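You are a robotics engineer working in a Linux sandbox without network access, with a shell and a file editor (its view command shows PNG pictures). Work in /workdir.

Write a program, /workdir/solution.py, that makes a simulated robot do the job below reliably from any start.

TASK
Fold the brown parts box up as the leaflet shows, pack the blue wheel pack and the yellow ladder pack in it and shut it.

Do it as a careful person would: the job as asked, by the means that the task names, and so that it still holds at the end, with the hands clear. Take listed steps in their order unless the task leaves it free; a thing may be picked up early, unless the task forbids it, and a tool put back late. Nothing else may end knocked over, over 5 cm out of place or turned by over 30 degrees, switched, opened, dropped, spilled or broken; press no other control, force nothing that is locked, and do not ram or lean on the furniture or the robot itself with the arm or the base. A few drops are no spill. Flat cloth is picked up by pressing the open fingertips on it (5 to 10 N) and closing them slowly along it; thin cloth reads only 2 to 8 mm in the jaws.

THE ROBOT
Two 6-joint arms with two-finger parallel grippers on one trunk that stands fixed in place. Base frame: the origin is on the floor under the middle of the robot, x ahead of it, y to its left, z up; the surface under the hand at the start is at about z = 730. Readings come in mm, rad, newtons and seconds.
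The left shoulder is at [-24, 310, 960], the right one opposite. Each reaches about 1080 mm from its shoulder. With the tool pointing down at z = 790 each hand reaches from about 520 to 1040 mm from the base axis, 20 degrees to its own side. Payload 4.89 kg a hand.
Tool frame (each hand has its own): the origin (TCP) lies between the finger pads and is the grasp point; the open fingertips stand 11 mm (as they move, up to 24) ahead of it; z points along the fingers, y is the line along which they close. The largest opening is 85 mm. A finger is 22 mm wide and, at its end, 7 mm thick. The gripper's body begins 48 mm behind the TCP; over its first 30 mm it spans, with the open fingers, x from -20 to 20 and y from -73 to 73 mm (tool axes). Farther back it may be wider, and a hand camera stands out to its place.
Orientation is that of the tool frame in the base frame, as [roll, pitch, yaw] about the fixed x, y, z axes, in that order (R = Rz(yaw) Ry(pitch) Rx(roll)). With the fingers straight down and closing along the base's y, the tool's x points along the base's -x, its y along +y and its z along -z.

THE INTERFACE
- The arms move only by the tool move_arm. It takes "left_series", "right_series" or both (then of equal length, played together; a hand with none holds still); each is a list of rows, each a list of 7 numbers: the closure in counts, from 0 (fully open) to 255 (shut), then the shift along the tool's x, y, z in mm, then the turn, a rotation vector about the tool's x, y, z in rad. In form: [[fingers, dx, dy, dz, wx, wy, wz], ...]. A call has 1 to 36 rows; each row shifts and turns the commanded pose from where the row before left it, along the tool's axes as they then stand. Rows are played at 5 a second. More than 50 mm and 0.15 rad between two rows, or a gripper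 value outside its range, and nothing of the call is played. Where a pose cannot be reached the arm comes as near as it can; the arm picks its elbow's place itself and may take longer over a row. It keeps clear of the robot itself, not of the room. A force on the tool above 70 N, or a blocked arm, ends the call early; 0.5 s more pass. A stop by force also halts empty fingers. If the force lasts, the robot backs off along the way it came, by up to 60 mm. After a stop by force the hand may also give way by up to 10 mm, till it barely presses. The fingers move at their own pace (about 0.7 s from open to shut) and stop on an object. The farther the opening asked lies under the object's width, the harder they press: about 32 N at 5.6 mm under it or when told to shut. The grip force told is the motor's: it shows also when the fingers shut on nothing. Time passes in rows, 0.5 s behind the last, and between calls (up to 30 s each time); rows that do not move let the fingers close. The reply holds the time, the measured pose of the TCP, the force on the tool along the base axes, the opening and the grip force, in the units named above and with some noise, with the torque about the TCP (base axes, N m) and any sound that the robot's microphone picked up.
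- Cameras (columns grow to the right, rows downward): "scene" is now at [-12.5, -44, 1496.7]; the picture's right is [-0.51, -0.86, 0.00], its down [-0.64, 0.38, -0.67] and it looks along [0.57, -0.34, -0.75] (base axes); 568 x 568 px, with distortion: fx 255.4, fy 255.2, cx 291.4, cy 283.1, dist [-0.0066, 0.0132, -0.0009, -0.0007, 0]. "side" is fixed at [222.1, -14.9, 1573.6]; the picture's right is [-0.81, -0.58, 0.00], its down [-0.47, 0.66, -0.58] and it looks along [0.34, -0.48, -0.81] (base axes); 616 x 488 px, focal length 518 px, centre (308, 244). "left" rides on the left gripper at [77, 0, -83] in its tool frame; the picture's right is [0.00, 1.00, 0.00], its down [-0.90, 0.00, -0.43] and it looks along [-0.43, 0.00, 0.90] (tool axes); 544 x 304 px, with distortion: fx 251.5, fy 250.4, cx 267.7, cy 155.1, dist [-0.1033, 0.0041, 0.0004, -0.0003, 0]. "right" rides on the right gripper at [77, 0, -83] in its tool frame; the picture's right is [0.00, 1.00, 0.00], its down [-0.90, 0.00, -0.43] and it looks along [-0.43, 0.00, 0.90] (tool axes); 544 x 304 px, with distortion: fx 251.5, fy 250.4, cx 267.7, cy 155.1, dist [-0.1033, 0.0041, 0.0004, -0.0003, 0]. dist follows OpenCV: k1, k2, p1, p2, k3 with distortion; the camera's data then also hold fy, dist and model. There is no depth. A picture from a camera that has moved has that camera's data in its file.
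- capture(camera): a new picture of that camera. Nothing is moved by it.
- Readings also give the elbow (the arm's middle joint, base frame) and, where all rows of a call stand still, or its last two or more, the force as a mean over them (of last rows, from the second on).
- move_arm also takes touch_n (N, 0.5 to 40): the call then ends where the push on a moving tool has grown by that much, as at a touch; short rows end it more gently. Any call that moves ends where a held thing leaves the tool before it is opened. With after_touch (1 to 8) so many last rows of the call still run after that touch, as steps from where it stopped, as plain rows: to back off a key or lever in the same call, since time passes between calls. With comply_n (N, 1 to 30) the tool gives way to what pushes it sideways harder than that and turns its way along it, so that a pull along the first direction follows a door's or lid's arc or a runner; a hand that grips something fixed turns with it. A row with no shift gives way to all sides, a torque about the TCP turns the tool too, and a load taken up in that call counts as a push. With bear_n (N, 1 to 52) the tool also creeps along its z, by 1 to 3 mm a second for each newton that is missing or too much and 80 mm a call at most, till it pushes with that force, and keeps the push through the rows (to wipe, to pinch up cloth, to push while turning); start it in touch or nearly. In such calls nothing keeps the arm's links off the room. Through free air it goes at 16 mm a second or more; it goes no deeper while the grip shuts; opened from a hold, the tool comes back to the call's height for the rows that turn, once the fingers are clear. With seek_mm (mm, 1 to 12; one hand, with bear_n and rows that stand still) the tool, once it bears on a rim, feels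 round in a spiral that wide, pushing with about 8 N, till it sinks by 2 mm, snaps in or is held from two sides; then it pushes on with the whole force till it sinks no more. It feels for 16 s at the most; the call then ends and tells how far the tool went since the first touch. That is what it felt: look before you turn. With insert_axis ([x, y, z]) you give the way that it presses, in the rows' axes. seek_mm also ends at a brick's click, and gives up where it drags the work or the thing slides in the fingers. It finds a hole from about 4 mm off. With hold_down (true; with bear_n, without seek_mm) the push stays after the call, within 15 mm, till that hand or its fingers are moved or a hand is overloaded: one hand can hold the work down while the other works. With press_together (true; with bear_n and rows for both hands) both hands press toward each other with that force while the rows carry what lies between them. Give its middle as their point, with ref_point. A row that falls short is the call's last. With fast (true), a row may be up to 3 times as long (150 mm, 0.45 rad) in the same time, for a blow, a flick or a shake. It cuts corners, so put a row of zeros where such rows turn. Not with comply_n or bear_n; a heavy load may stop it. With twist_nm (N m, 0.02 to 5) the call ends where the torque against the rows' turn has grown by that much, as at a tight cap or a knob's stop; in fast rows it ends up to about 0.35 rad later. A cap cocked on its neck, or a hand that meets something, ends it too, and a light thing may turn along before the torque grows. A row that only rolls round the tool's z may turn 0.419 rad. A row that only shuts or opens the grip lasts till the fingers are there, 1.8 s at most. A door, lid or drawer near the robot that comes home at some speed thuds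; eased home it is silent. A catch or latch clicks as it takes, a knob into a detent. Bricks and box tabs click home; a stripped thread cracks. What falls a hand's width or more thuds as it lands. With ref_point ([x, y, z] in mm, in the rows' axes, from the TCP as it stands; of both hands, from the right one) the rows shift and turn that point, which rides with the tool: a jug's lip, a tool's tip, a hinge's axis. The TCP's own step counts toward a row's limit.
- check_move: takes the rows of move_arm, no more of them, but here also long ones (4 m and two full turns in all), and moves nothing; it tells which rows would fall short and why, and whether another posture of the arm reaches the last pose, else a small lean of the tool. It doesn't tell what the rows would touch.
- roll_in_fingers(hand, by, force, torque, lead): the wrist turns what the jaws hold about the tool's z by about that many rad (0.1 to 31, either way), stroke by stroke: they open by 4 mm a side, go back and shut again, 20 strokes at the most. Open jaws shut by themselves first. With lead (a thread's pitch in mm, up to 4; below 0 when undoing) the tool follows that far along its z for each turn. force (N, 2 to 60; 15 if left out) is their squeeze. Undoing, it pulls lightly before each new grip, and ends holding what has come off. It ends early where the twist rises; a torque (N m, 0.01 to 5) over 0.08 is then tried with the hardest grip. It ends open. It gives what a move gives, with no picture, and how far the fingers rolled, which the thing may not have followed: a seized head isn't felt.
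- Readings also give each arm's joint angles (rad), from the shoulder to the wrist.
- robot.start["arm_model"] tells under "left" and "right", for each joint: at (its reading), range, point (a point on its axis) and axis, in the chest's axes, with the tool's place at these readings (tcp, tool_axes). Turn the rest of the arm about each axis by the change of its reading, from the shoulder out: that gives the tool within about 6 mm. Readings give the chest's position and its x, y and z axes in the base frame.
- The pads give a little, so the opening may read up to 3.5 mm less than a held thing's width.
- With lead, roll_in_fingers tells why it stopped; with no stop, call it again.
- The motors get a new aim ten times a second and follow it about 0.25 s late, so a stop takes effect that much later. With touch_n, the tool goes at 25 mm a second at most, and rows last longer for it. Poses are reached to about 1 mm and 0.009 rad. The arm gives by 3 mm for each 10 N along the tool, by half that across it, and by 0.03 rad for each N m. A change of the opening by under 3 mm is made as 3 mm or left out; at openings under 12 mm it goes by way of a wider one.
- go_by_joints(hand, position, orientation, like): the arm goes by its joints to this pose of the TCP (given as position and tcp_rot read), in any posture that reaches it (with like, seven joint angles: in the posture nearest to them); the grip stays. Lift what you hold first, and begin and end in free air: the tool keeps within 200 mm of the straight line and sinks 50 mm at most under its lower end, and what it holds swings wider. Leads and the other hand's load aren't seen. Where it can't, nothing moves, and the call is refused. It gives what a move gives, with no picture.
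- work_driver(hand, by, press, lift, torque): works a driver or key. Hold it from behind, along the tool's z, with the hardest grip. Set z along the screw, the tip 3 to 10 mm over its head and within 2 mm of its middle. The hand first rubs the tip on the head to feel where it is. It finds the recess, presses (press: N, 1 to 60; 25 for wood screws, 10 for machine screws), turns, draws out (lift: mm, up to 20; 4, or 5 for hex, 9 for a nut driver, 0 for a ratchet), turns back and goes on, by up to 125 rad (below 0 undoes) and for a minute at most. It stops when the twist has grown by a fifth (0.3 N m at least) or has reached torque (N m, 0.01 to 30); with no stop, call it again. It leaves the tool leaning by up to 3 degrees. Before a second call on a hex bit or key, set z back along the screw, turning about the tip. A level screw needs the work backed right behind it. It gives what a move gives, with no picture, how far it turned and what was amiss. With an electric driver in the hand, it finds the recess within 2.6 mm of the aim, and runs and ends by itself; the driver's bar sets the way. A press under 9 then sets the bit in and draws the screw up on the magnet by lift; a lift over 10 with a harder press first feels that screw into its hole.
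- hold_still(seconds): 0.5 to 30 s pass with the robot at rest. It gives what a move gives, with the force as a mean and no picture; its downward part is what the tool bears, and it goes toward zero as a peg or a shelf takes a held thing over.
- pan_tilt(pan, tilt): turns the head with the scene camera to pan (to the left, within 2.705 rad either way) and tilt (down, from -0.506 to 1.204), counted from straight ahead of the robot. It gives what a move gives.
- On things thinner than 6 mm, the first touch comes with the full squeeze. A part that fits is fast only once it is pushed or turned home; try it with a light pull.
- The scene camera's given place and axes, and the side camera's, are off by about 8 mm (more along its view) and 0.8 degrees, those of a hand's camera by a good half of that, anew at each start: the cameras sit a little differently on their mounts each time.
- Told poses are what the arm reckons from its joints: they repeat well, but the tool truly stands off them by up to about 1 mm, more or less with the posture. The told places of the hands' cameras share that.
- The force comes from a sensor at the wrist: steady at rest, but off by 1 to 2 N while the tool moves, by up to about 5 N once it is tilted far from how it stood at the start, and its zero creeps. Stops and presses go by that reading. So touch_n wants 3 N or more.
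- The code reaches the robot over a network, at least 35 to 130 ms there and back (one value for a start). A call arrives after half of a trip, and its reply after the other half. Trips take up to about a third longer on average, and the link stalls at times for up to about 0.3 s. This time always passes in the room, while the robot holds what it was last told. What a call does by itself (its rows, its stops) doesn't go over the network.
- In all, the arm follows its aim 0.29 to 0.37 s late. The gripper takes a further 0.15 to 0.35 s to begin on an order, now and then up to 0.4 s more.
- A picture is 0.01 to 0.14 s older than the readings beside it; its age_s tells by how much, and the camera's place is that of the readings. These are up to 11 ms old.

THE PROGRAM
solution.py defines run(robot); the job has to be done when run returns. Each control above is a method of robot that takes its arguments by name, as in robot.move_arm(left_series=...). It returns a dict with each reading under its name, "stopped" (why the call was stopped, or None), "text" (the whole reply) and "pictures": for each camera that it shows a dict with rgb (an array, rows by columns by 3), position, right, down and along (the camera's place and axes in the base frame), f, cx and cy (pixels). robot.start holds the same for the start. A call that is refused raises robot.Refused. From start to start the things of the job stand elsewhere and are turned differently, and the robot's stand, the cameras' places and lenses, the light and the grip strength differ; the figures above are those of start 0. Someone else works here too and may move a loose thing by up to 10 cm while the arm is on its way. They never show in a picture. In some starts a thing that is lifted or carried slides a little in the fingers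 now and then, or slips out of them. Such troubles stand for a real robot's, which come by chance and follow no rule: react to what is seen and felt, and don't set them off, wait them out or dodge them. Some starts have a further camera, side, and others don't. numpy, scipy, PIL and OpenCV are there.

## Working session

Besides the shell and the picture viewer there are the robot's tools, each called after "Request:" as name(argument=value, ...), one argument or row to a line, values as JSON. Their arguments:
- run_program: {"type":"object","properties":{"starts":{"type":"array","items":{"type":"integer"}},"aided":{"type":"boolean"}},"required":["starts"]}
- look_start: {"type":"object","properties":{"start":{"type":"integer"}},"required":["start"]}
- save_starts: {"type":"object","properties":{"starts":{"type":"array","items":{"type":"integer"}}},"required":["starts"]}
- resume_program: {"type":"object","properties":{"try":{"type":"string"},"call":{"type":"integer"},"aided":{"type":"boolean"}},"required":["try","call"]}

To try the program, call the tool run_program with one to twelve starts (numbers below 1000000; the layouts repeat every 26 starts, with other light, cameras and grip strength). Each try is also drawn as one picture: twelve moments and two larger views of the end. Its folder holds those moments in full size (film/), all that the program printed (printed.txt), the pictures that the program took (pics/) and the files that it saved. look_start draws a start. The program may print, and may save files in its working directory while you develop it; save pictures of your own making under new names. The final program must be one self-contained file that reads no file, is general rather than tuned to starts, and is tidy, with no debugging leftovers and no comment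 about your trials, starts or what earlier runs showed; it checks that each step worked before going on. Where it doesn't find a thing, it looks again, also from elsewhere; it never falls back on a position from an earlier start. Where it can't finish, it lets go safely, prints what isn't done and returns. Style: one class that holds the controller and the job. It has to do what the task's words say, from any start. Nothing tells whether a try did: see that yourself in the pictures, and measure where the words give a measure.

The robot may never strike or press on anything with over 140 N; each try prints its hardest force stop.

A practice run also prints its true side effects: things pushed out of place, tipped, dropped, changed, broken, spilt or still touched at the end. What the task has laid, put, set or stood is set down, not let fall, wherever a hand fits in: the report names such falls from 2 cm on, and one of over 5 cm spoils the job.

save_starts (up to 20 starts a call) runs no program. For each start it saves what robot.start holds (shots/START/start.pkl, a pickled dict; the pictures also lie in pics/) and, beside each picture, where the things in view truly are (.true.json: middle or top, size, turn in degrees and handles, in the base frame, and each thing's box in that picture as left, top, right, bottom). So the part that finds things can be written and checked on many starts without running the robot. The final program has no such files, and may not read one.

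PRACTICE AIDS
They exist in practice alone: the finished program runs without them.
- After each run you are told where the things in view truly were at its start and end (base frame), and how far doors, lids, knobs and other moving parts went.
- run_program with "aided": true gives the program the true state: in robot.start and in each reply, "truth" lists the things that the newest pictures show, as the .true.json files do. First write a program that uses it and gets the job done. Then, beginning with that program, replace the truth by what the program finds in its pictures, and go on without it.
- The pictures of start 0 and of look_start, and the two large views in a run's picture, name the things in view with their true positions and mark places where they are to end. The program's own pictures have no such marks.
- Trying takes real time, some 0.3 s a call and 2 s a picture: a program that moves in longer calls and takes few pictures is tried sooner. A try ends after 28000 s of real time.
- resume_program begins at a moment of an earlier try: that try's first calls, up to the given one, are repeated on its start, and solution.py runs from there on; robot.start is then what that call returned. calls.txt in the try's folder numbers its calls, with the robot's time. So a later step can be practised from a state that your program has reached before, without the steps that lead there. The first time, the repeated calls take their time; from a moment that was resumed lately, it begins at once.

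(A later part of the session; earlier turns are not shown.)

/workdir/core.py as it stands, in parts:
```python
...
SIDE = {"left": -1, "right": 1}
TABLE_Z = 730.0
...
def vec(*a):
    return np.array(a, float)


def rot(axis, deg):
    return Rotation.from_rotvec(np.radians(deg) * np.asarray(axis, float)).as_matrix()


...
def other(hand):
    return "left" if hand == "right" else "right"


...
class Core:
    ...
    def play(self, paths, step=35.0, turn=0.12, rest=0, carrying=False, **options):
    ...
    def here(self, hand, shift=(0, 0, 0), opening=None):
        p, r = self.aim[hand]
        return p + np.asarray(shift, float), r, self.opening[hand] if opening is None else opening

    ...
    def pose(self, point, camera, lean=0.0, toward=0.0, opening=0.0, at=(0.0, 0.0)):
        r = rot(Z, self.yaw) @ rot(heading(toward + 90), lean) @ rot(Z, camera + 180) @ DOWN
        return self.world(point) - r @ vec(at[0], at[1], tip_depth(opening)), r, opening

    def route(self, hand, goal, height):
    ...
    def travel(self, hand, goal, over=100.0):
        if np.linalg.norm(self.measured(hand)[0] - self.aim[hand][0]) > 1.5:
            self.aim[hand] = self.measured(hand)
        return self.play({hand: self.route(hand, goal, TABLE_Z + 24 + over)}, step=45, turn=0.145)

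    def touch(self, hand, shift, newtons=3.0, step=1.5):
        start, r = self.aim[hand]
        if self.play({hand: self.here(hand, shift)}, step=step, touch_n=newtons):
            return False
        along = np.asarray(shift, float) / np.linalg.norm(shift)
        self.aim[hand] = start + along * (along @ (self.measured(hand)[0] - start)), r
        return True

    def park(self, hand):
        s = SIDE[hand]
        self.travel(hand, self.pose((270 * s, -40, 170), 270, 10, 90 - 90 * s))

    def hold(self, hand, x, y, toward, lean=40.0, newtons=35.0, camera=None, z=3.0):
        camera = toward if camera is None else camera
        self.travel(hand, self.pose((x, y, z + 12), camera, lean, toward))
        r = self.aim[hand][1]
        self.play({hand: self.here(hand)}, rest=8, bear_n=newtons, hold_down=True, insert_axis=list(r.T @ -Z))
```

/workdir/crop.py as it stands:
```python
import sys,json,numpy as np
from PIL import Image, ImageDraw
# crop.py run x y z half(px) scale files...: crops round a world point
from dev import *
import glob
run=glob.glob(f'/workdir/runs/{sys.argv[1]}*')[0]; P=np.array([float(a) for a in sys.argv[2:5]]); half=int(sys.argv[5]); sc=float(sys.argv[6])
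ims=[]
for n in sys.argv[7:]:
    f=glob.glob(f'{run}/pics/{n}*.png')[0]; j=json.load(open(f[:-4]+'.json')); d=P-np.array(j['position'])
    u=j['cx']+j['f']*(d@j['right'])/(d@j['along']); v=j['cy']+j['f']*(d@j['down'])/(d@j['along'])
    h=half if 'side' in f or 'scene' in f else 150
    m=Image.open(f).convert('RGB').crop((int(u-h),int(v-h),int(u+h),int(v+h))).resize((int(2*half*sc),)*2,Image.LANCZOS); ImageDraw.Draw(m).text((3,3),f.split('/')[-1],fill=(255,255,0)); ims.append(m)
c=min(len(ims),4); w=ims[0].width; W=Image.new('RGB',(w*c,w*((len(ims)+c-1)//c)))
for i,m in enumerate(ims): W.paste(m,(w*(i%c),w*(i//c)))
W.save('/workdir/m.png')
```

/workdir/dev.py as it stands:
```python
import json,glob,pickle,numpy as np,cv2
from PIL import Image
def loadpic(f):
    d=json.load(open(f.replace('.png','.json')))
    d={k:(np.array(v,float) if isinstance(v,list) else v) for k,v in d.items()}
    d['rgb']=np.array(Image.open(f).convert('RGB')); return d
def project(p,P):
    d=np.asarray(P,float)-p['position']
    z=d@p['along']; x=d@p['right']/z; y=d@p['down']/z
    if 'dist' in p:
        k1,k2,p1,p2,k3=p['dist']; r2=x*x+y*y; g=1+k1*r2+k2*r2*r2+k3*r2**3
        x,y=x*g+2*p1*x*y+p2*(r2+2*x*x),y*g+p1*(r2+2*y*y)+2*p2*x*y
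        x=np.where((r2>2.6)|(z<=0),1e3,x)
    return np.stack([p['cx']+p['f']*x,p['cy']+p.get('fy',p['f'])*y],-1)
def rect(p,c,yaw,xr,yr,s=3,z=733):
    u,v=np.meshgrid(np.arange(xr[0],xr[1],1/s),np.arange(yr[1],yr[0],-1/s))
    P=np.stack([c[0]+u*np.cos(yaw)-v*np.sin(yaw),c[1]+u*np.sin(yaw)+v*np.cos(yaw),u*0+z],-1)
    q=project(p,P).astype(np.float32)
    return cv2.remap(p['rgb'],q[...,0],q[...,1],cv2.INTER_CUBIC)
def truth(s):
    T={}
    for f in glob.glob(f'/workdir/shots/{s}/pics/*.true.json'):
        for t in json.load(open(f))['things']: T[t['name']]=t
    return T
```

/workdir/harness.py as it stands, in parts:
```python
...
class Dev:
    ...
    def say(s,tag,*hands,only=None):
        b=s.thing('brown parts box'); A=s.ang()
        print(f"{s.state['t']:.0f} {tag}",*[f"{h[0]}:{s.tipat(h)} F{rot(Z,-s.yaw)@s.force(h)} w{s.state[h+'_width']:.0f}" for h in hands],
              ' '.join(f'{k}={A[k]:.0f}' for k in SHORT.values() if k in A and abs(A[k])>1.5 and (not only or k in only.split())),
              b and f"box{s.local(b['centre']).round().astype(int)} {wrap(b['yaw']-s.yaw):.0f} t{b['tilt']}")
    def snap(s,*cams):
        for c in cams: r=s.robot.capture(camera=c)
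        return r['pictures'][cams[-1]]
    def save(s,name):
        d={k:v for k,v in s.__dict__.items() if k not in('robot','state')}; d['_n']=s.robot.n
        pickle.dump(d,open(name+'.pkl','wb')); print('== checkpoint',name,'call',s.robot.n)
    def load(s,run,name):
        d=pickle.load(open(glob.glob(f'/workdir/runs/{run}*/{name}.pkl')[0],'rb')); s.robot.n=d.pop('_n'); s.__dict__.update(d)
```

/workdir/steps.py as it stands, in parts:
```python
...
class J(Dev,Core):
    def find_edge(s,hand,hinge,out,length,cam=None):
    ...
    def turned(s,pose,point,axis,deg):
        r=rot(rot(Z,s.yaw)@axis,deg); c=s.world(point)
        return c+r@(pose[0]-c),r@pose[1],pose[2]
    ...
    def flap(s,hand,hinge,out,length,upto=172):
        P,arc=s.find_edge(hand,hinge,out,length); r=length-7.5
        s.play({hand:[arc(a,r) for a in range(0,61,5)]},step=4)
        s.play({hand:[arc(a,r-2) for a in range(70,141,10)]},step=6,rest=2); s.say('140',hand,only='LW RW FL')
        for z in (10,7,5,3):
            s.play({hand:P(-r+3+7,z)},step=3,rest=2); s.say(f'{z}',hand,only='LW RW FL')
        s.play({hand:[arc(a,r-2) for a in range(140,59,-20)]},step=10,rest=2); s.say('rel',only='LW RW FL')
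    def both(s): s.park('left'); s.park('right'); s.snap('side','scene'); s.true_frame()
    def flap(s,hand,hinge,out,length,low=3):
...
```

View /workdir/runs/026_start9/film.png

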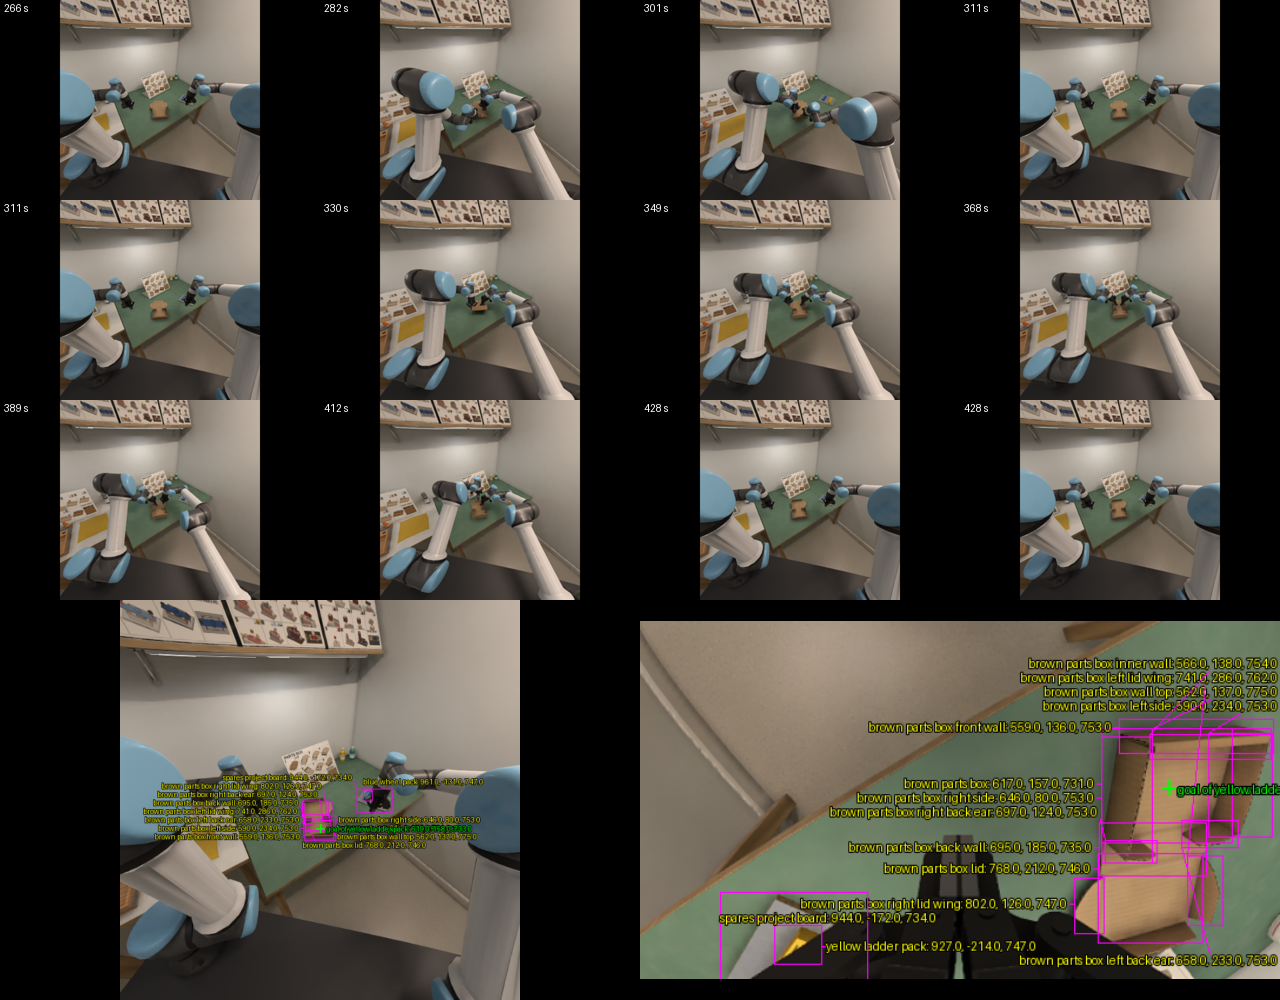

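```bash
cd /workdir; python - <<'E'
import re
s=open('core.py').read()
s=s.replace("""        return self.play({hand: self.route(hand, goal, TABLE_Z + 24 + over)}, step=45, turn=0.145)""",
"""        path = self.route(hand, goal, TABLE_Z + 24 + over)
        drop = path[-2][0][2] - goal[0][2]
        path[-1:] = [(goal[0] + Z * up, goal[1], goal[2]) for up in (40, 22, 10, 3, 0) if up < drop or not up]
        return self.play({hand: path}, step=45, turn=0.145)""")
open('core.py','w').write(s)
E
cat >> steps.py <<'E'
    def grip_side(s,hand,tilt,opening,up=0):
        g=s.pose((81.5*SIDE[hand],15,12),270,40,270); g=s.turned((g[0],g[1],opening),(0,61.5,1.5),X,-tilt)
        return g[0]+Z*up,g[1],opening
    def back(s,hand,deg=90):
        k=SIDE[hand]; show='BW LID LBE RBE LS'; T=lambda *a:s.grip_side(hand,*a)
        s.hold(other(hand),-k*20,150,90+90*k,30,30)
        s.travel(hand,T(0,30)); s.play({hand:T(0,0)},rest=5)
        s.play({hand:[T(b,0) for b in np.linspace(0,deg,16)]},rest=2); s.say('up',hand,only=show)
        s.play({hand:[T(b,0) for b in np.linspace(deg,44,8)]},rest=2); s.say('44',hand,only=show)
        s.play({hand:T(44,30)},rest=4); s.play({hand:T(44,30,90)}); s.say('off',only=show)
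    def right_up(s,hand):
        k=SIDE[hand]; show='BW LID LBE RBE LS'; T=lambda *a:s.grip_side(hand,*a)
        s.travel(hand,T(44,30),over=140); s.play({hand:T(44,0)},rest=5)
        s.play({other(hand):s.here(other(hand),10*Z)},step=3); s.park(other(hand))
        s.play({hand:[T(b,0) for b in np.linspace(44,-6,12)]},rest=2); s.say('level',hand,only=show)
        s.play({hand:T(-6,30)},rest=4); s.play({hand:T(-6,30,70)}); s.say('off',only=show)
    def shut(s,hand):
        k=SIDE[hand]; o=other(hand); show='BW LID LW RW FL LS RS LBE RBE FW'
        d=lambda a:vec(0,np.cos(np.radians(a)),np.sin(np.radians(a)))
        def P(bw,lid,x=60,off=10,r=75):
            p=vec(k*x,61.5,1.5)+43.4*d(bw)+r*d(bw+lid)+off*d(bw+lid-90)
            return s.pose(p,270,50,90-70*k)
        s.hold(o,-k*25,-59,290 if k<0 else 250,25,12,camera=90+90*k,z=48); s.say('held',o,only=show)
        s.travel(hand,P(40,0,125,30),over=130); s.play({hand:P(40,0,60,30)},step=15)
        for q in ((60,0),(88,5),(90,30),(90,45),(90,60),(90,68),(90,74),(90,80)):
            s.play({hand:P(*q)},step=5,rest=2); s.say(f'{q}',hand,only=show)
            if q[1] in (45,74,80): s.snap('side')
        s.save('ajar')
        s.play({o:s.here(o,rot(Z,s.yaw)@vec(0,-20,8))},step=3); s.say('away',only=show)
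        for q in ((90,85),(90,90),(90,93),(90,96)):
            s.play({hand:P(*q)},step=2,rest=2); s.say(f'{q}',hand,only=show)
        s.snap('side')
        s.play({hand:P(90,96,60,50)},step=3,rest=4); s.say('rel',only=show)
E
cat > solution.py <<'E'
import sys; sys.path.insert(0,'/workdir')
from steps import *
def run(robot):
    j=J(robot); j.load('025','backears'); j.snap('side','scene')
    j.back('left'); j.snap('side'); j.save('back')
    j.flap('left',(-77.5,175),180,34.5,0)
    j.hold('left',-20,150,180,30,40); j.flap('right',(77.5,175),0,34.5,0)
    j.hold('right',20,150,0,30,40); j.flap('left',(-30,217.6),90,35.4,2); j.save('flaps')
    j.right_up('left'); j.both(); j.say('righted'); j.save('righted')
    j.shut('left'); j.both(); j.say('end')
E
```

```text
(no output)
```

Request:
resume_program(
  try="025_start9",
  call=136,
  aided=true,
)

```text
start 9: the program ran to its end; ended at 491 s after 76 calls; force stops 0; side effects: none; picture: runs/027_start9/film.png
truly, at the start (base frame, mm): brown parts box middle [703.0, 110.0, 731.0], turned -96.0 degrees; blue wheel pack middle [961.0, -131.0, 747.0], turned -23.0 degrees; brown parts box inside top [705.0, 110.0, 733.0], turned -96.0 degrees; yellow ladder pack middle [927.0, -214.0, 747.0], turned -23.0 degrees; brown parts box left front ear middle [629.0, 222.0, 731.0], turned to -0.0 degrees (shut 90.0, open 0.0); brown parts box left side middle [714.0, 213.0, 731.0], turned to 0.0 degrees (shut 90.0, open 0.0); brown parts box left back ear middle [796.0, 204.0, 731.0], turned to 0.0 degrees (shut 90.0, open 0.0); brown parts box front wall middle [620.0, 119.0, 731.0], turned to -0.0 degrees (shut 90.0, open 0.0); brown parts box wall top middle [596.0, 122.0, 731.0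], turned to -0.0 degrees (shut 90.0, open 0.0); brown parts box inner wall middle [571.0, 124.0, 731.0], turned to 0.0 degrees (shut 90.0, open 0.0); spares project board middle [944.0, -172.0, 734.0], turned -23.0 degrees; brown parts box right side middle [693.0, 8.0, 731.0], turned to 0.0 degrees (shut 90.0, open 0.0); brown parts box right back ear middle [775.0, 0.0, 731.0], turned to 0.0 degrees (shut 90.0, open 0.0); brown parts box back wall middle [786.0, 102.0, 731.0], turned to -0.0 degrees (shut 90.0, open 0.0); brown parts box left lid wing middle [876.0, 186.0, 731.0], turned to 0.0 degrees (shut 90.0, open 0.0); brown parts box right front ear middle [608.0, 17.0, 731.0], turned to -0.0 degrees (shut 90.0, open 0.0)
truly, at the end (base frame, mm): brown parts box middle [630.0, 139.0, 731.0], turned -75.0 degrees; blue wheel pack middle [961.0, -131.0, 747.0], turned -23.0 degrees; brown parts box inside top [632.0, 140.0, 733.0], turned -75.0 degrees; yellow ladder pack middle [927.0, -214.0, 747.0], turned -23.0 degrees; brown parts box right side middle [651.0, 60.0, 753.0], turned to 88.6 degrees (shut 90.0, open 0.0); brown parts box right lid wing middle [747.0, 91.0, 822.0], turned to 89.5 degrees (shut 90.0, open 0.0); brown parts box left side middle [609.0, 218.0, 753.0], turned to 89.8 degrees (shut 90.0, open 0.0); brown parts box left lid wing middle [707.0, 240.0, 822.0], turned to 88.0 degrees (shut 90.0, open 0.0); brown parts box right back ear middle [703.0, 99.0, 753.0], turned to 84.6 degrees (shut 90.0, open 0.0); brown parts box wall top middle [573.0, 124.0, 775.0], turned to 79.8 degrees (shut 90.0, open 0.0); brown parts box left back ear middle [673.0, 210.0, 753.0], turned to 85.9 degrees (shut 90.0, open 0.0); brown parts box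 lid flap middle [745.0, 170.0, 872.0], turned to 91.5 degrees (shut 90.0, open 0.0); brown parts box inner wall middle [577.0, 125.0, 755.0], turned to 99.1 degrees (shut 90.0, open 0.0); brown parts box front wall middle [570.0, 123.0, 753.0], turned to 89.4 degrees (shut 90.0, open 0.0); brown parts box lid middle [740.0, 169.0, 814.0], turned to 24.6 degrees (shut 90.0, open 0.0); brown parts box back wall middle [705.0, 159.0, 746.0], turned to 43.5 degrees (shut 90.0, open 0.0)
truly, parts that move: brown parts box left front ear turns from 90 (shut) to 0 (open) degrees: -0 at the start, -0 to -0 on the way, -0 at the end; brown parts box left side turns from 90 (shut) to 0 (open) degrees: 0 at the start, 0 to 90.2 on the way, 89.8 at the end; brown parts box left back ear turns from 90 (shut) to 0 (open) degrees: 0 at the start, 0 to 90.2 on the way, 85.9 at the end; brown parts box front wall turns from 90 (shut) to 0 (open) degrees: -0 at the start, -0 to 90.6 on the way, 89.4 at the end; brown parts box wall top turns from 90 (shut) to 0 (open) degrees: -0 at the start, -0 to 80.9 on the way, 79.8 at the end; brown parts box inner wall turns from 90 (shut) to 0 (open) degrees: 0 at the start, 0 to 99.5 on the way, 99.1 at the end; brown parts box right side turns from 90 (shut) to 0 (open) degrees: 0 at the start, 0 to 90.2 on the way, 88.6 at the end; brown parts box right back ear turns from 90 (shut) to 0 (open) degrees: 0 at the start, 0 to 90.2 on the way, 84.6 at the end

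  ? gap 253 low 2 at 428.1 right_up run
432 level l:[-81.1  17.5  15.7] F[ 2.   7.1 22.5] w3 LS=90 LBE=84 RBE=82 BW=30 LID=2 box[1 3 2] 0 t0
  ? gap 265 low 2 at 431.6 right_up run
  ? gap 254 low 2 at 435.4 right_up run
436 off LS=90 LBE=84 RBE=82 BW=30 LID=2 box[1 3 1] 0 t0
440 righted LS=90 RS=88 LBE=84 RBE=82 FW=89 WT=80 IW=99 BW=30 LID=2 LW=88 RW=90 box[0 0 1] 0 t0
== checkpoint righted call 186
447 held r:[ 24.4 -58.3  47.3] F[ 1.9 -0.7  8.8] w0 LS=90 RS=89 LBE=84 RBE=82 FW=90 BW=30 LID=2 FL=91 LW=88 RW=90 box[0 0 1] 0 t0
456 (60, 0) l:[-59.8 128.8  98.1] F[ 2.2  2.4 -0.4] w0 LS=90 RS=89 LBE=87 RBE=86 FW=90 BW=58 LID=6 FL=91 LW=88 RW=90 box[7 6 5] -6 t4
460 (88, 5) l:[-59.9  68.7 118.7] F[1.3 2.9 0.1] w0 LS=90 RS=89 LBE=90 RBE=89 FW=91 BW=89 LID=9 FL=91 LW=88 RW=90 box[12 11 12] -10 t10
462 (90, 30) l:[-62.4  34.7 116.1] F[-3.8  9.3  2.7] w0 LS=90 RS=89 LBE=90 RBE=90 FW=91 BW=91 LID=31 FL=114 LW=88 RW=90 box[16 14 21] -11 t18
464 (90, 45) l:[-63.8  18.1 106. ] F[-10.2  10.9   3.5] w0 LS=90 RS=89 LBE=90 RBE=90 FW=91 BW=91 LID=39 FL=108 LW=93 RW=90 box[15 10 18] -5 t16
466 (90, 60) l:[-63.9   4.7  92.9] F[-9.6 11.6  4.5] w0 LS=90 RS=89 LBE=90 RBE=90 FW=91 BW=91 LID=50 FL=100 LW=93 RW=90 box[17  9 16] -1 t13
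468 (90, 68) l:[-63.7  -1.3  84.3] F[-8.6 10.2  5.2] w0 LS=90 RS=89 LBE=90 RBE=90 FW=90 BW=91 LID=58 FL=94 LW=97 RW=90 box[17  9 14] -1 t12
470 (90, 74) l:[-59.4  -8.9  74. ] F[2.3 1.3 0.1] w0 LS=90 RS=89 LBE=86 RBE=85 FW=89 BW=48 LID=26 FL=92 LW=88 RW=90 box[18 12 15] -2 t12
471 (90, 80) l:[-59.4 -11.5  66.8] F[2.7 1.4 0.3] w0 LS=90 RS=89 LBE=86 RBE=85 FW=89 BW=48 LID=26 FL=92 LW=88 RW=90 box[18 12 15] -2 t13
== checkpoint ajar call 201
474 away LS=90 RS=89 LBE=86 RBE=85 FW=89 BW=43 LID=25 FL=92 LW=88 RW=90 box[15  6  1] -1 t0
476 (90, 85) l:[-59.8 -13.3  60.5] F[2.5 2.1 0. ] w0 LS=90 RS=89 LBE=86 RBE=85 FW=89 BW=43 LID=25 FL=92 LW=88 RW=90 box[15  6  1] -1 t0
478 (90, 90) l:[-59.8 -14.   53.8] F[2.5 1.4 0.2] w0 LS=90 RS=89 LBE=86 RBE=85 FW=89 BW=43 LID=25 FL=92 LW=88 RW=90 box[15  6  1] -1 t0
479 (90, 93) l:[-60.2 -14.7  50. ] F[2.5 1.5 0.4] w0 LS=90 RS=89 LBE=86 RBE=85 FW=89 BW=43 LID=25 FL=92 LW=88 RW=90 box[15  6  1] -1 t0
481 (90, 96) l:[-59.8 -14.6  47.9] F[2.9 1.6 5.2] w0 LS=90 RS=89 LBE=86 RBE=85 FW=89 BW=43 LID=25 FL=92 LW=88 RW=90 box[15  5  2] -1 t0
485 rel LS=90 RS=89 LBE=86 RBE=85 FW=89 BW=44 LID=25 FL=92 LW=88 RW=90 box[15  5  1] -1 t0
491 end LS=90 RS=89 LBE=86 RBE=85 FW=89 WT=80 IW=99 BW=44 LID=25 FL=92 LW=88 RW=90 box[0 0 1] 0 t0
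```

```bash
cd /workdir; head -32 runs/027*/printed.txt; ls runs/027*/pics/*side.png; python crop.py 027 660 150 790 110 2.2 $(ls runs/027*/pics/*side.png | sed 's/.*\///; s/_.*//' | tail -8)
```

```text
328 up l:[-82.6  68.8  49.2] F[-5.5 -8.9  4.7] w3 LS=90 LBE=89 RBE=88 BW=78 LID=3 box[ 0 56 64] -1 t81
331 44 l:[-82.6  36.6  41.3] F[-4.8  3.4 -1.2] w3 LS=90 LBE=84 RBE=82 BW=31 LID=7 box[ 0 17 44] 0 t37
336 off LS=90 LBE=84 RBE=82 BW=30 box[-1 13 35] 0 t32
== checkpoint back call 147
edge -1.7 0.2
354 low l:[-64.8 176.1   5. ] F[ 2.6 -0.4  7.4] w0 BW=30 LW=169 box[-1 13 35] 0 t32
356 rel BW=30 LW=88 box[-1 13 35] 0 t32
edge -0.5 -0.3
383 low r:[ 66.1 171.9   4.4] F[-0.3 -0.   7.3] w0 BW=30 LW=88 RW=171 box[-1 14 35] -1 t32
387 rel BW=30 LW=88 RW=90 box[-1 14 35] -1 t32
edge 2.9 0.0
411 low l:[-29.6 209.4   4.7] F[ 1.5 -2.7  8.1] w0 BW=30 FL=172 LW=88 RW=90 box[-1 14 35] 0 t32
414 rel BW=30 FL=91 LW=88 RW=90 box[-1 14 35] 0 t32
== checkpoint flaps call 175
  ? gap 253 low 2 at 428.1 right_up run
432 level l:[-81.1  17.5  15.7] F[ 2.   7.1 22.5] w3 LS=90 LBE=84 RBE=82 BW=30 LID=2 box[1 3 2] 0 t0
  ? gap 265 low 2 at 431.6 right_up run
  ? gap 254 low 2 at 435.4 right_up run
436 off LS=90 LBE=84 RBE=82 BW=30 LID=2 box[1 3 1] 0 t0
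440 righted LS=90 RS=88 LBE=84 RBE=82 FW=89 WT=80 IW=99 BW=30 LID=2 LW=88 RW=90 box[0 0 1] 0 t0
== checkpoint righted call 186
447 held r:[ 24.4 -58.3  47.3] F[ 1.9 -0.7  8.8] w0 LS=90 RS=89 LBE=84 RBE=82 FW=90 BW=30 LID=2 FL=91 LW=88 RW=90 box[0 0 1] 0 t0
456 (60, 0) l:[-59.8 128.8  98.1] F[ 2.2  2.4 -0.4] w0 LS=90 RS=89 LBE=87 RBE=86 FW=90 BW=58 LID=6 FL=91 LW=88 RW=90 box[7 6 5] -6 t4
460 (88, 5) l:[-59.9  68.7 118.7] F[1.3 2.9 0.1] w0 LS=90 RS=89 LBE=90 RBE=89 FW=91 BW=89 LID=9 FL=91 LW=88 RW=90 box[12 11 12] -10 t10
462 (90, 30) l:[-62.4  34.7 116.1] F[-3.8  9.3  2.7] w0 LS=90 RS=89 LBE=90 RBE=90 FW=91 BW=91 LID=31 FL=114 LW=88 RW=90 box[16 14 21] -11 t18
464 (90, 45) l:[-63.8  18.1 106. ] F[-10.2  10.9   3.5] w0 LS=90 RS=89 LBE=90 RBE=90 FW=91 BW=91 LID=39 FL=108 LW=93 RW=90 box[15 10 18] -5 t16
466 (90, 60) l:[-63.9   4.7  92.9] F[-9.6 11.6  4.5] w0 LS=90 RS=89 LBE=90 RBE=90 FW=91 BW=91 LID=50 FL=100 LW=93 RW=90 box[17  9 16] -1 t13
468 (90, 68) l:[-63.7  -1.3  84.3] F[-8.6 10.2  5.2] w0 LS=90 RS=89 LBE=90 RBE=90 FW=90 BW=91 LID=58 FL=94 LW=97 RW=90 box[17  9 14] -1 t12
470 (90, 74) l:[-59.4  -8.9  74. ] F[2.3 1.3 0.1] w0 LS=90 RS=89 LBE=86 RBE=85 FW=89 BW=48 LID=26 FL=92 LW=88 RW=90 box[18 12 15] -2 t12
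471 (90, 80) l:[-59.4 -11.5  66.8] F[2.7 1.4 0.3] w0 LS=90 RS=89 LBE=86 RBE=85 FW=89 BW=48 LID=26 FL=92 LW=88 RW=90 box[18 12 15] -2 t13
== checkpoint ajar call 201
474 away LS=90 RS=89 LBE=86 RBE=85 FW=89 BW=43 LID=25 FL=92 LW=88 RW=90 box[15  6  1] -1 t0
runs/027_start9/pics/177_side.png
runs/027_start9/pics/188_side.png
runs/027_start9/pics/231_side.png
runs/027_start9/pics/242_side.png
runs/027_start9/pics/246_side.png
runs/027_start9/pics/248_side.png
runs/027_start9/pics/254_side.png
runs/027_start9/pics/259_side.png
```

View /workdir/m.png

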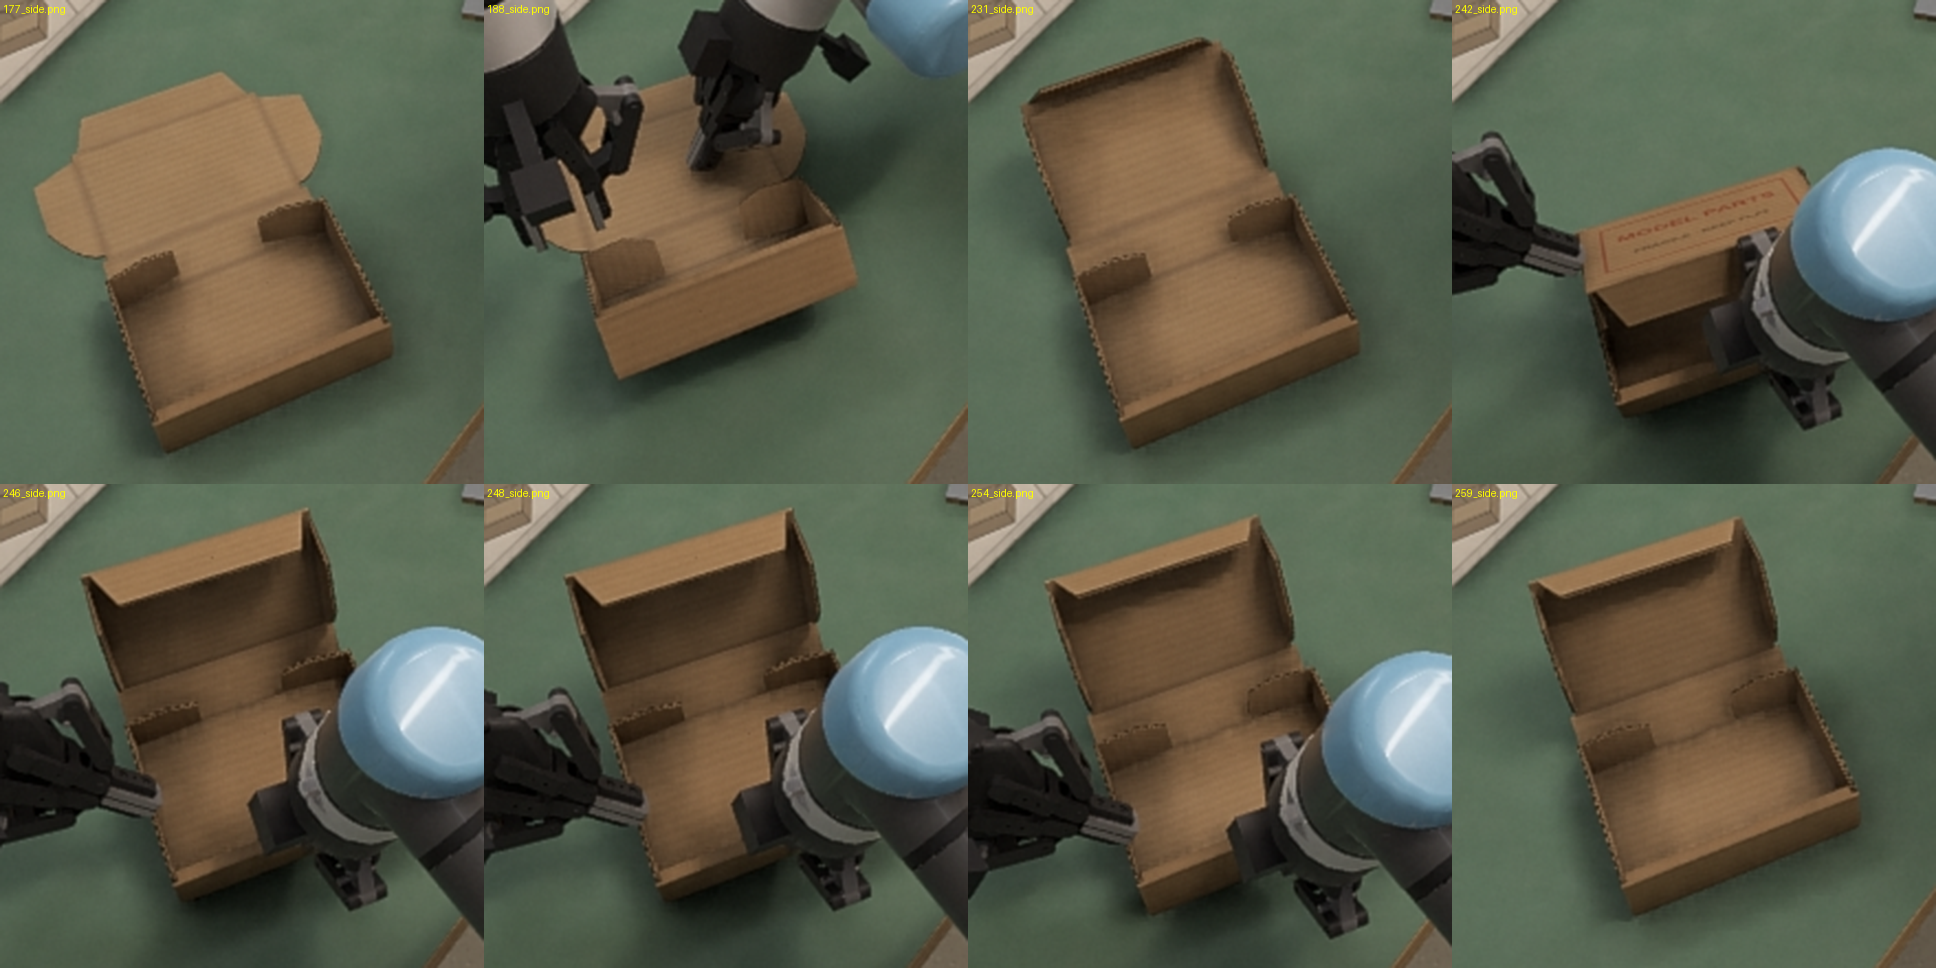

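```bash
cd /workdir
cat >> steps.py <<'E'
    def shut(s,hand):
        k=SIDE[hand]; o=other(hand); show='BW LID LW RW FL LS RS'
        d=lambda a:vec(0,np.cos(np.radians(a)),np.sin(np.radians(a)))
        top=vec(0,61.5,1.5)
        def P(bw,lid,clear=0):
            a=bw+lid; h=top+43.4*d(bw)
            p=h+114*d(a)+vec(0,10,-np.interp(a,(30,90),(18,28))) if a<=90 else h+86*d(a)+1.5*d(a-90)+vec(0,7,4)
            return s.pose(p+vec(k*12,0,0)+clear*d(max(a,90)-90),90-90*k,20,90-90*k)
        def G(y,z): return s.pose((-k*30,y-5.4,z-4.5),90+90*k,40,270-15*k)
        s.hold(o,-k*12,-64,270-15*k,25,35,camera=270,z=52); s.say('held',o,only=show)
        s.travel(hand,P(30,0,25),over=150)
        for Q in (((30,0),(45,0),(60,0)),((75,0),(90,0)),((90,10),(90,20)),((90,30),(90,40)),((90,50),)):
            s.play({hand:[P(*q) for q in Q]},step=6,rest=2); s.say(f'{Q[-1]}',hand,only=show)
        s.snap('side'); s.save('half')
        s.play({o:s.here(o,8*Z)},step=3); s.play({o:s.here(o,rot(Z,s.yaw)@vec(0,-50,0))}); s.travel(o,G(-85,62),over=30); s.say('free',hand,only=show)
        s.play({hand:P(90,66)},step=4,rest=2); s.say('66',hand,only=show)
        s.play({o:G(-43,64)},step=3,rest=2); s.say('in',hand,o,only=show); s.snap('side')
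        s.play({hand:P(90,74),o:G(-46,59)},step=2,rest=2); s.say('74',hand,o,only=show)
        s.play({hand:P(90,80),o:G(-50,58)},step=2,rest=2); s.say('80',hand,o,only=show); s.snap('side')
        s.play({o:G(-85,62)},step=5); s.say('away',only=show); s.save('ajar')
        for q in ((90,86),(90,90),(90,94),(90,98)):
            s.play({hand:P(*q)},step=2,rest=2); s.say(f'{q}',hand,only=show)
        s.play({hand:P(90,90,40)},step=3,rest=4); s.say('rel',only=show)
E
cat > solution.py <<'E'
import sys; sys.path.insert(0,'/workdir')
from steps import *
def run(robot):
    j=J(robot); j.load('027','righted'); j.snap('side','scene')
    j.shut('left'); j.both(); j.say('end')
E
```

```text
(no output)
```

Request:
resume_program(
  try="027_start9",
  call=186,
  aided=true,
)

```text
start 9: the program ran to its end; ended at 506 s after 30 calls; force stops 0; side effects: none; picture: runs/028_start9/film.png
truly, at the start (base frame, mm): brown parts box middle [703.0, 110.0, 731.0], turned -96.0 degrees; blue wheel pack middle [961.0, -131.0, 747.0], turned -23.0 degrees; brown parts box inside top [705.0, 110.0, 733.0], turned -96.0 degrees; yellow ladder pack middle [927.0, -214.0, 747.0], turned -23.0 degrees; brown parts box left front ear middle [629.0, 222.0, 731.0], turned to -0.0 degrees (shut 90.0, open 0.0); brown parts box left side middle [714.0, 213.0, 731.0], turned to 0.0 degrees (shut 90.0, open 0.0); brown parts box left back ear middle [796.0, 204.0, 731.0], turned to 0.0 degrees (shut 90.0, open 0.0); brown parts box front wall middle [620.0, 119.0, 731.0], turned to -0.0 degrees (shut 90.0, open 0.0); brown parts box wall top middle [596.0, 122.0, 731.0], turned to -0.0 degrees (shut 90.0, open 0.0); brown parts box inner wall middle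 [571.0, 124.0, 731.0], turned to 0.0 degrees (shut 90.0, open 0.0); spares project board middle [944.0, -172.0, 734.0], turned -23.0 degrees; brown parts box right side middle [693.0, 8.0, 731.0], turned to 0.0 degrees (shut 90.0, open 0.0); brown parts box right back ear middle [775.0, 0.0, 731.0], turned to 0.0 degrees (shut 90.0, open 0.0); brown parts box back wall middle [786.0, 102.0, 731.0], turned to -0.0 degrees (shut 90.0, open 0.0); brown parts box left lid wing middle [876.0, 186.0, 731.0], turned to 0.0 degrees (shut 90.0, open 0.0); brown parts box right front ear middle [608.0, 17.0, 731.0], turned to -0.0 degrees (shut 90.0, open 0.0)
truly, at the end (base frame, mm): brown parts box middle [570.0, 144.0, 731.0], turned -58.0 degrees; blue wheel pack middle [961.0, -131.0, 747.0], turned -23.0 degrees; brown parts box inside top [571.0, 144.0, 733.0], turned -58.0 degrees; yellow ladder pack middle [927.0, -214.0, 747.0], turned -23.0 degrees; brown parts box left lid wing middle [576.0, 239.0, 818.0], turned to 87.9 degrees (shut 90.0, open 0.0); brown parts box right lid wing middle [658.0, 108.0, 817.0], turned to 89.5 degrees (shut 90.0, open 0.0); brown parts box left side middle [527.0, 213.0, 753.0], turned to 89.8 degrees (shut 90.0, open 0.0); brown parts box left back ear middle [590.0, 224.0, 753.0], turned to 86.7 degrees (shut 90.0, open 0.0); brown parts box lid flap middle [603.0, 164.0, 868.0], turned to 91.4 degrees (shut 90.0, open 0.0); brown parts box right side middle [614.0, 74.0, 753.0], turned to 89.6 degrees (shut 90.0, open 0.0); brown parts box lid middle [630.0, 182.0, 820.0], turned to 55.0 degrees (shut 90.0, open 0.0); brown parts box right back ear middle [651.0, 127.0, 753.0], turned to 86.5 degrees (shut 90.0, open 0.0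); brown parts box back wall middle [633.0, 183.0, 749.0], turned to 52.1 degrees (shut 90.0, open 0.0); brown parts box wall top middle [521.0, 112.0, 775.0], turned to 79.7 degrees (shut 90.0, open 0.0); brown parts box inner wall middle [524.0, 114.0, 755.0], turned to 99.2 degrees (shut 90.0, open 0.0); brown parts box front wall middle [518.0, 111.0, 753.0], turned to 89.4 degrees (shut 90.0, open 0.0)
truly, parts that move: brown parts box left front ear turns from 90 (shut) to 0 (open) degrees: -0 at the start, -0 to -0 on the way, -0 at the end; brown parts box left side turns from 90 (shut) to 0 (open) degrees: 0 at the start, 0 to 90.2 on the way, 89.8 at the end; brown parts box left back ear turns from 90 (shut) to 0 (open) degrees: 0 at the start, 0 to 90.1 on the way, 86.7 at the end; brown parts box front wall turns from 90 (shut) to 0 (open) degrees: -0 at the start, -0 to 90.6 on the way, 89.4 at the end; brown parts box wall top turns from 90 (shut) to 0 (open) degrees: -0 at the start, -0 to 80.9 on the way, 79.7 at the end; brown parts box inner wall turns from 90 (shut) to 0 (open) degrees: 0 at the start, 0 to 99.5 on the way, 99.2 at the end; brown parts box right side turns from 90 (shut) to 0 (open) degrees: 0 at the start, 0 to 90.2 on the way, 89.6 at the end; brown parts box right back ear turns from 90 (shut) to 0 (open) degrees: 0 at the start, 0 to 90.1 on the way, 86.5 at the end
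446 held r:[ 11.3 -62.8  43.7] F[ 3.  -2.1 17.3] w0 LS=90 RS=89 BW=30 LID=2 FL=91 LW=88 RW=90 box[0 0 1] 0 t0
455 (60, 0) l:[-12.1 149.5 114.9] F[2.  1.3 0.1] w0 LS=90 RS=89 BW=56 LID=8 FL=92 LW=88 RW=90 box[-1  0  1] 0 t0
459 (90, 0) l:[-12.7  70.9 130.6] F[2.3 1.1 0. ] w0 LS=90 RS=89 BW=83 LID=13 FL=92 LW=88 RW=90 box[-1  0  2] 0 t0
462 (90, 20) l:[-12.3  40.1 130. ] F[1.4 2.4 0.8] w0 LS=90 RS=89 BW=91 LID=20 FL=92 LW=88 RW=90 box[-1  1  2] 0 t1
464 (90, 40) l:[-12.8  14.4 115.7] F[2.7 2.  0.8] w0 LS=90 RS=89 BW=91 LID=38 FL=92 LW=88 RW=90 box[-1  1  2] 0 t0
466 (90, 50) l:[-12.7   3.3 105.1] F[1.7 2.  1.3] w0 LS=90 RS=89 BW=91 LID=48 FL=92 LW=88 RW=90 box[-2  2  2] 0 t0
== checkpoint half call 197
472 free l:[-12.7   3.7 104.7] F[2.3 1.  1. ] w0 LS=90 RS=89 BW=90 LID=37 FL=92 LW=88 RW=90 box[ -2 -21   1] 4 t0
474 66 l:[-12.8  -9.3  85.7] F[2.8 1.3 2.3] w0 LS=90 RS=89 BW=91 LID=54 FL=92 LW=88 RW=90 box[ -1 -23   1] 4 t0
478 in l:[-12.8  -8.   88.2] F[3.  3.4 7.4] w0 r:[ 29.7 -49.1  59.6] F[-0.1 -0.7 -4.9] w0 LS=90 RS=89 BW=91 LID=50 FL=128 LW=88 RW=90 box[ -2 -23   1] 5 t0
481 74 l:[-12.6 -13.   75.9] F[2.4 1.2 6.9] w0 r:[ 29.6 -52.1  55.3] F[ 0.7 -0.3 -3.6] w0 LS=90 RS=89 BW=90 LID=64 FL=146 LW=88 RW=90 box[ -1 -23   1] 5 t0
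483 80 l:[-13.  -14.   70.3] F[ 2.5  2.3 11.9] w0 r:[ 29.7 -56.3  54.1] F[ 1.3 -0.9 -6.2] w0 LS=90 RS=89 BW=89 LID=70 FL=150 LW=88 RW=90 box[ -1 -22   1] 6 t0
485 away LS=90 RS=89 BW=91 LID=74 FL=98 LW=88 RW=90 box[  0 -22   1] 6 t0
== checkpoint ajar call 207
488 (90, 86) l:[-12.3 -17.2  56. ] F[ 2.9 -0.5  2.4] w0 LS=90 RS=89 BW=90 LID=83 FL=95 LW=88 RW=90 box[ -1 -22   1] 6 t0
490 (90, 90) l:[-12.2 -17.7  50.2] F[2.8 0.  2.2] w0 LS=90 RS=89 BW=90 LID=89 FL=91 LW=88 RW=90 box[ -1 -22   1] 6 t0
491 (90, 94) l:[-12.3 -17.6  46.3] F[ 2.5 -0.3  5.5] w0 LS=90 RS=90 BW=90 LID=93 FL=91 LW=88 RW=90 box[ -1 -22   1] 6 t0
493 (90, 98) l:[-12.5 -16.6  45.8] F[ 1.5 -2.1 19.7] w0 LS=90 RS=90 BW=89 LID=94 FL=89 LW=88 RW=90 box[ -1 -22   1] 6 t0
498 rel LS=90 RS=90 BW=79 LID=63 FL=91 LW=88 RW=90 box[  1 -34   1] 9 t0
506 end LS=90 RS=90 LBE=87 RBE=86 FW=89 WT=80 IW=99 BW=52 LID=55 FL=91 LW=88 RW=90 box[0 0 1] 0 t0
```

```bash
cd /workdir
cat >> steps.py <<'E'
    def lip(s,hand,upto):
        P,arc=s.find_edge(hand,(-30,217.6),90,35.4)
        s.play({hand:[arc(a,28) for a in range(0,61,5)]},step=4)
        s.play({hand:[arc(a,26) for a in np.linspace(70,upto,6)]},step=6,rest=2); s.say('max',only='FL')
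        s.play({hand:[arc(a,26) for a in np.linspace(upto,40,4)]},step=10,rest=2); s.say('rel',only='FL')
    def shut(s,hand):
        k=SIDE[hand]; o=other(hand); show='BW LID LW RW FL LS RS'
        d=lambda a:vec(0,np.cos(np.radians(a)),np.sin(np.radians(a)))
        top=vec(0,61.5,1.5)
        def P(bw,lid,r=86,clear=0):
            a=bw+lid; h=top+43.4*d(bw)
            p=h+114*d(a)+vec(0,10,-np.interp(a,(30,90),(18,28))) if a<=90 else h+r*d(a)+1.5*d(a-90)+vec(0,7,4)
            return s.pose(p+vec(k*12,0,0)+clear*d(max(a,90)-90),90-90*k,20,90-90*k)
        def G(lid,fl,clear=0,r=20):
            p=top+43.4*d(90)+112.7*d(90+lid)+r*d(90+lid+fl)+(1.5+clear)*d(lid+fl); p[2]=max(p[2],54)
            return s.pose(p+vec(-k*20,0,0),270,28,270,at=(-11,0))
        s.travel(o,s.pose((-k*15,-58,58),270,50,270,at=(11,0)))
        s.touch(o,-20*Z); s.play({o:s.here(o)},rest=8,bear_n=25,hold_down=True,insert_axis=list(s.aim[o][1].T@-Z)); s.say('held',o,only=show)
        s.travel(hand,P(30,0,clear=25),over=150)
        for Q in (((30,0),(45,0),(60,0),(75,0),(90,0)),((90,10),(90,20),(90,30),(90,40,80),(90,50,60)),((90,60,45),)):
            s.play({hand:[P(*q) for q in Q]},step=6,rest=2); s.say(f'{Q[-1]}',hand,only=show)
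        s.snap('side'); s.save('half')
        s.play({o:s.here(o,10*Z+rot(Z,s.yaw)@vec(0,-8,0))},step=3); s.play({o:s.here(o,s.aim[o][1][:,2]*-45)}); s.say('free',hand,only=show)
        s.play({o:[G(64,60,35),G(64,60,8)],hand:P(90,64,45)},step=8,rest=2)
        s.play({o:[G(64,f) for f in (60,75,90,100,110)]},step=3,rest=2); s.say('in',hand,o,only=show); s.snap('side')
        for lid,fl in ((70,110),(75,108),(81,100)):
            s.play({hand:P(90,lid+2,45),o:G(lid,fl)},step=2,rest=2); s.say(f'{lid}',hand,o,only=show)
        s.snap('side')
        s.play({o:s.here(o,rot(Z,s.yaw)@vec(0,-35,8))},step=4); s.say('away',only=show); s.save('ajar')
        for q in ((90,90,50),(90,93,70),(90,95,95)):
            s.play({hand:P(*q)},step=3,rest=2); s.say(f'{q}',hand,only=show)
        s.play({hand:P(90,90,95,40)},step=3,rest=4); s.say('rel',only=show)
E
cat > solution.py <<'E'
import sys; sys.path.insert(0,'/workdir')
from steps import *
def run(robot):
    j=J(robot); j.load('027','back'); j.snap('side','scene')
    j.flap('left',(-77.5,175),180,34.5,0)
    j.hold('left',-20,150,180,30,40); j.flap('right',(77.5,175),0,34.5,0)
    j.hold('right',20,150,0,30,40); j.save('wings'); j.lip('left',115)
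    j.right_up('left'); j.both(); j.say('righted'); j.save('righted')
    j.shut('left'); j.both(); j.say('end')
E
```

```text
(no output)
```

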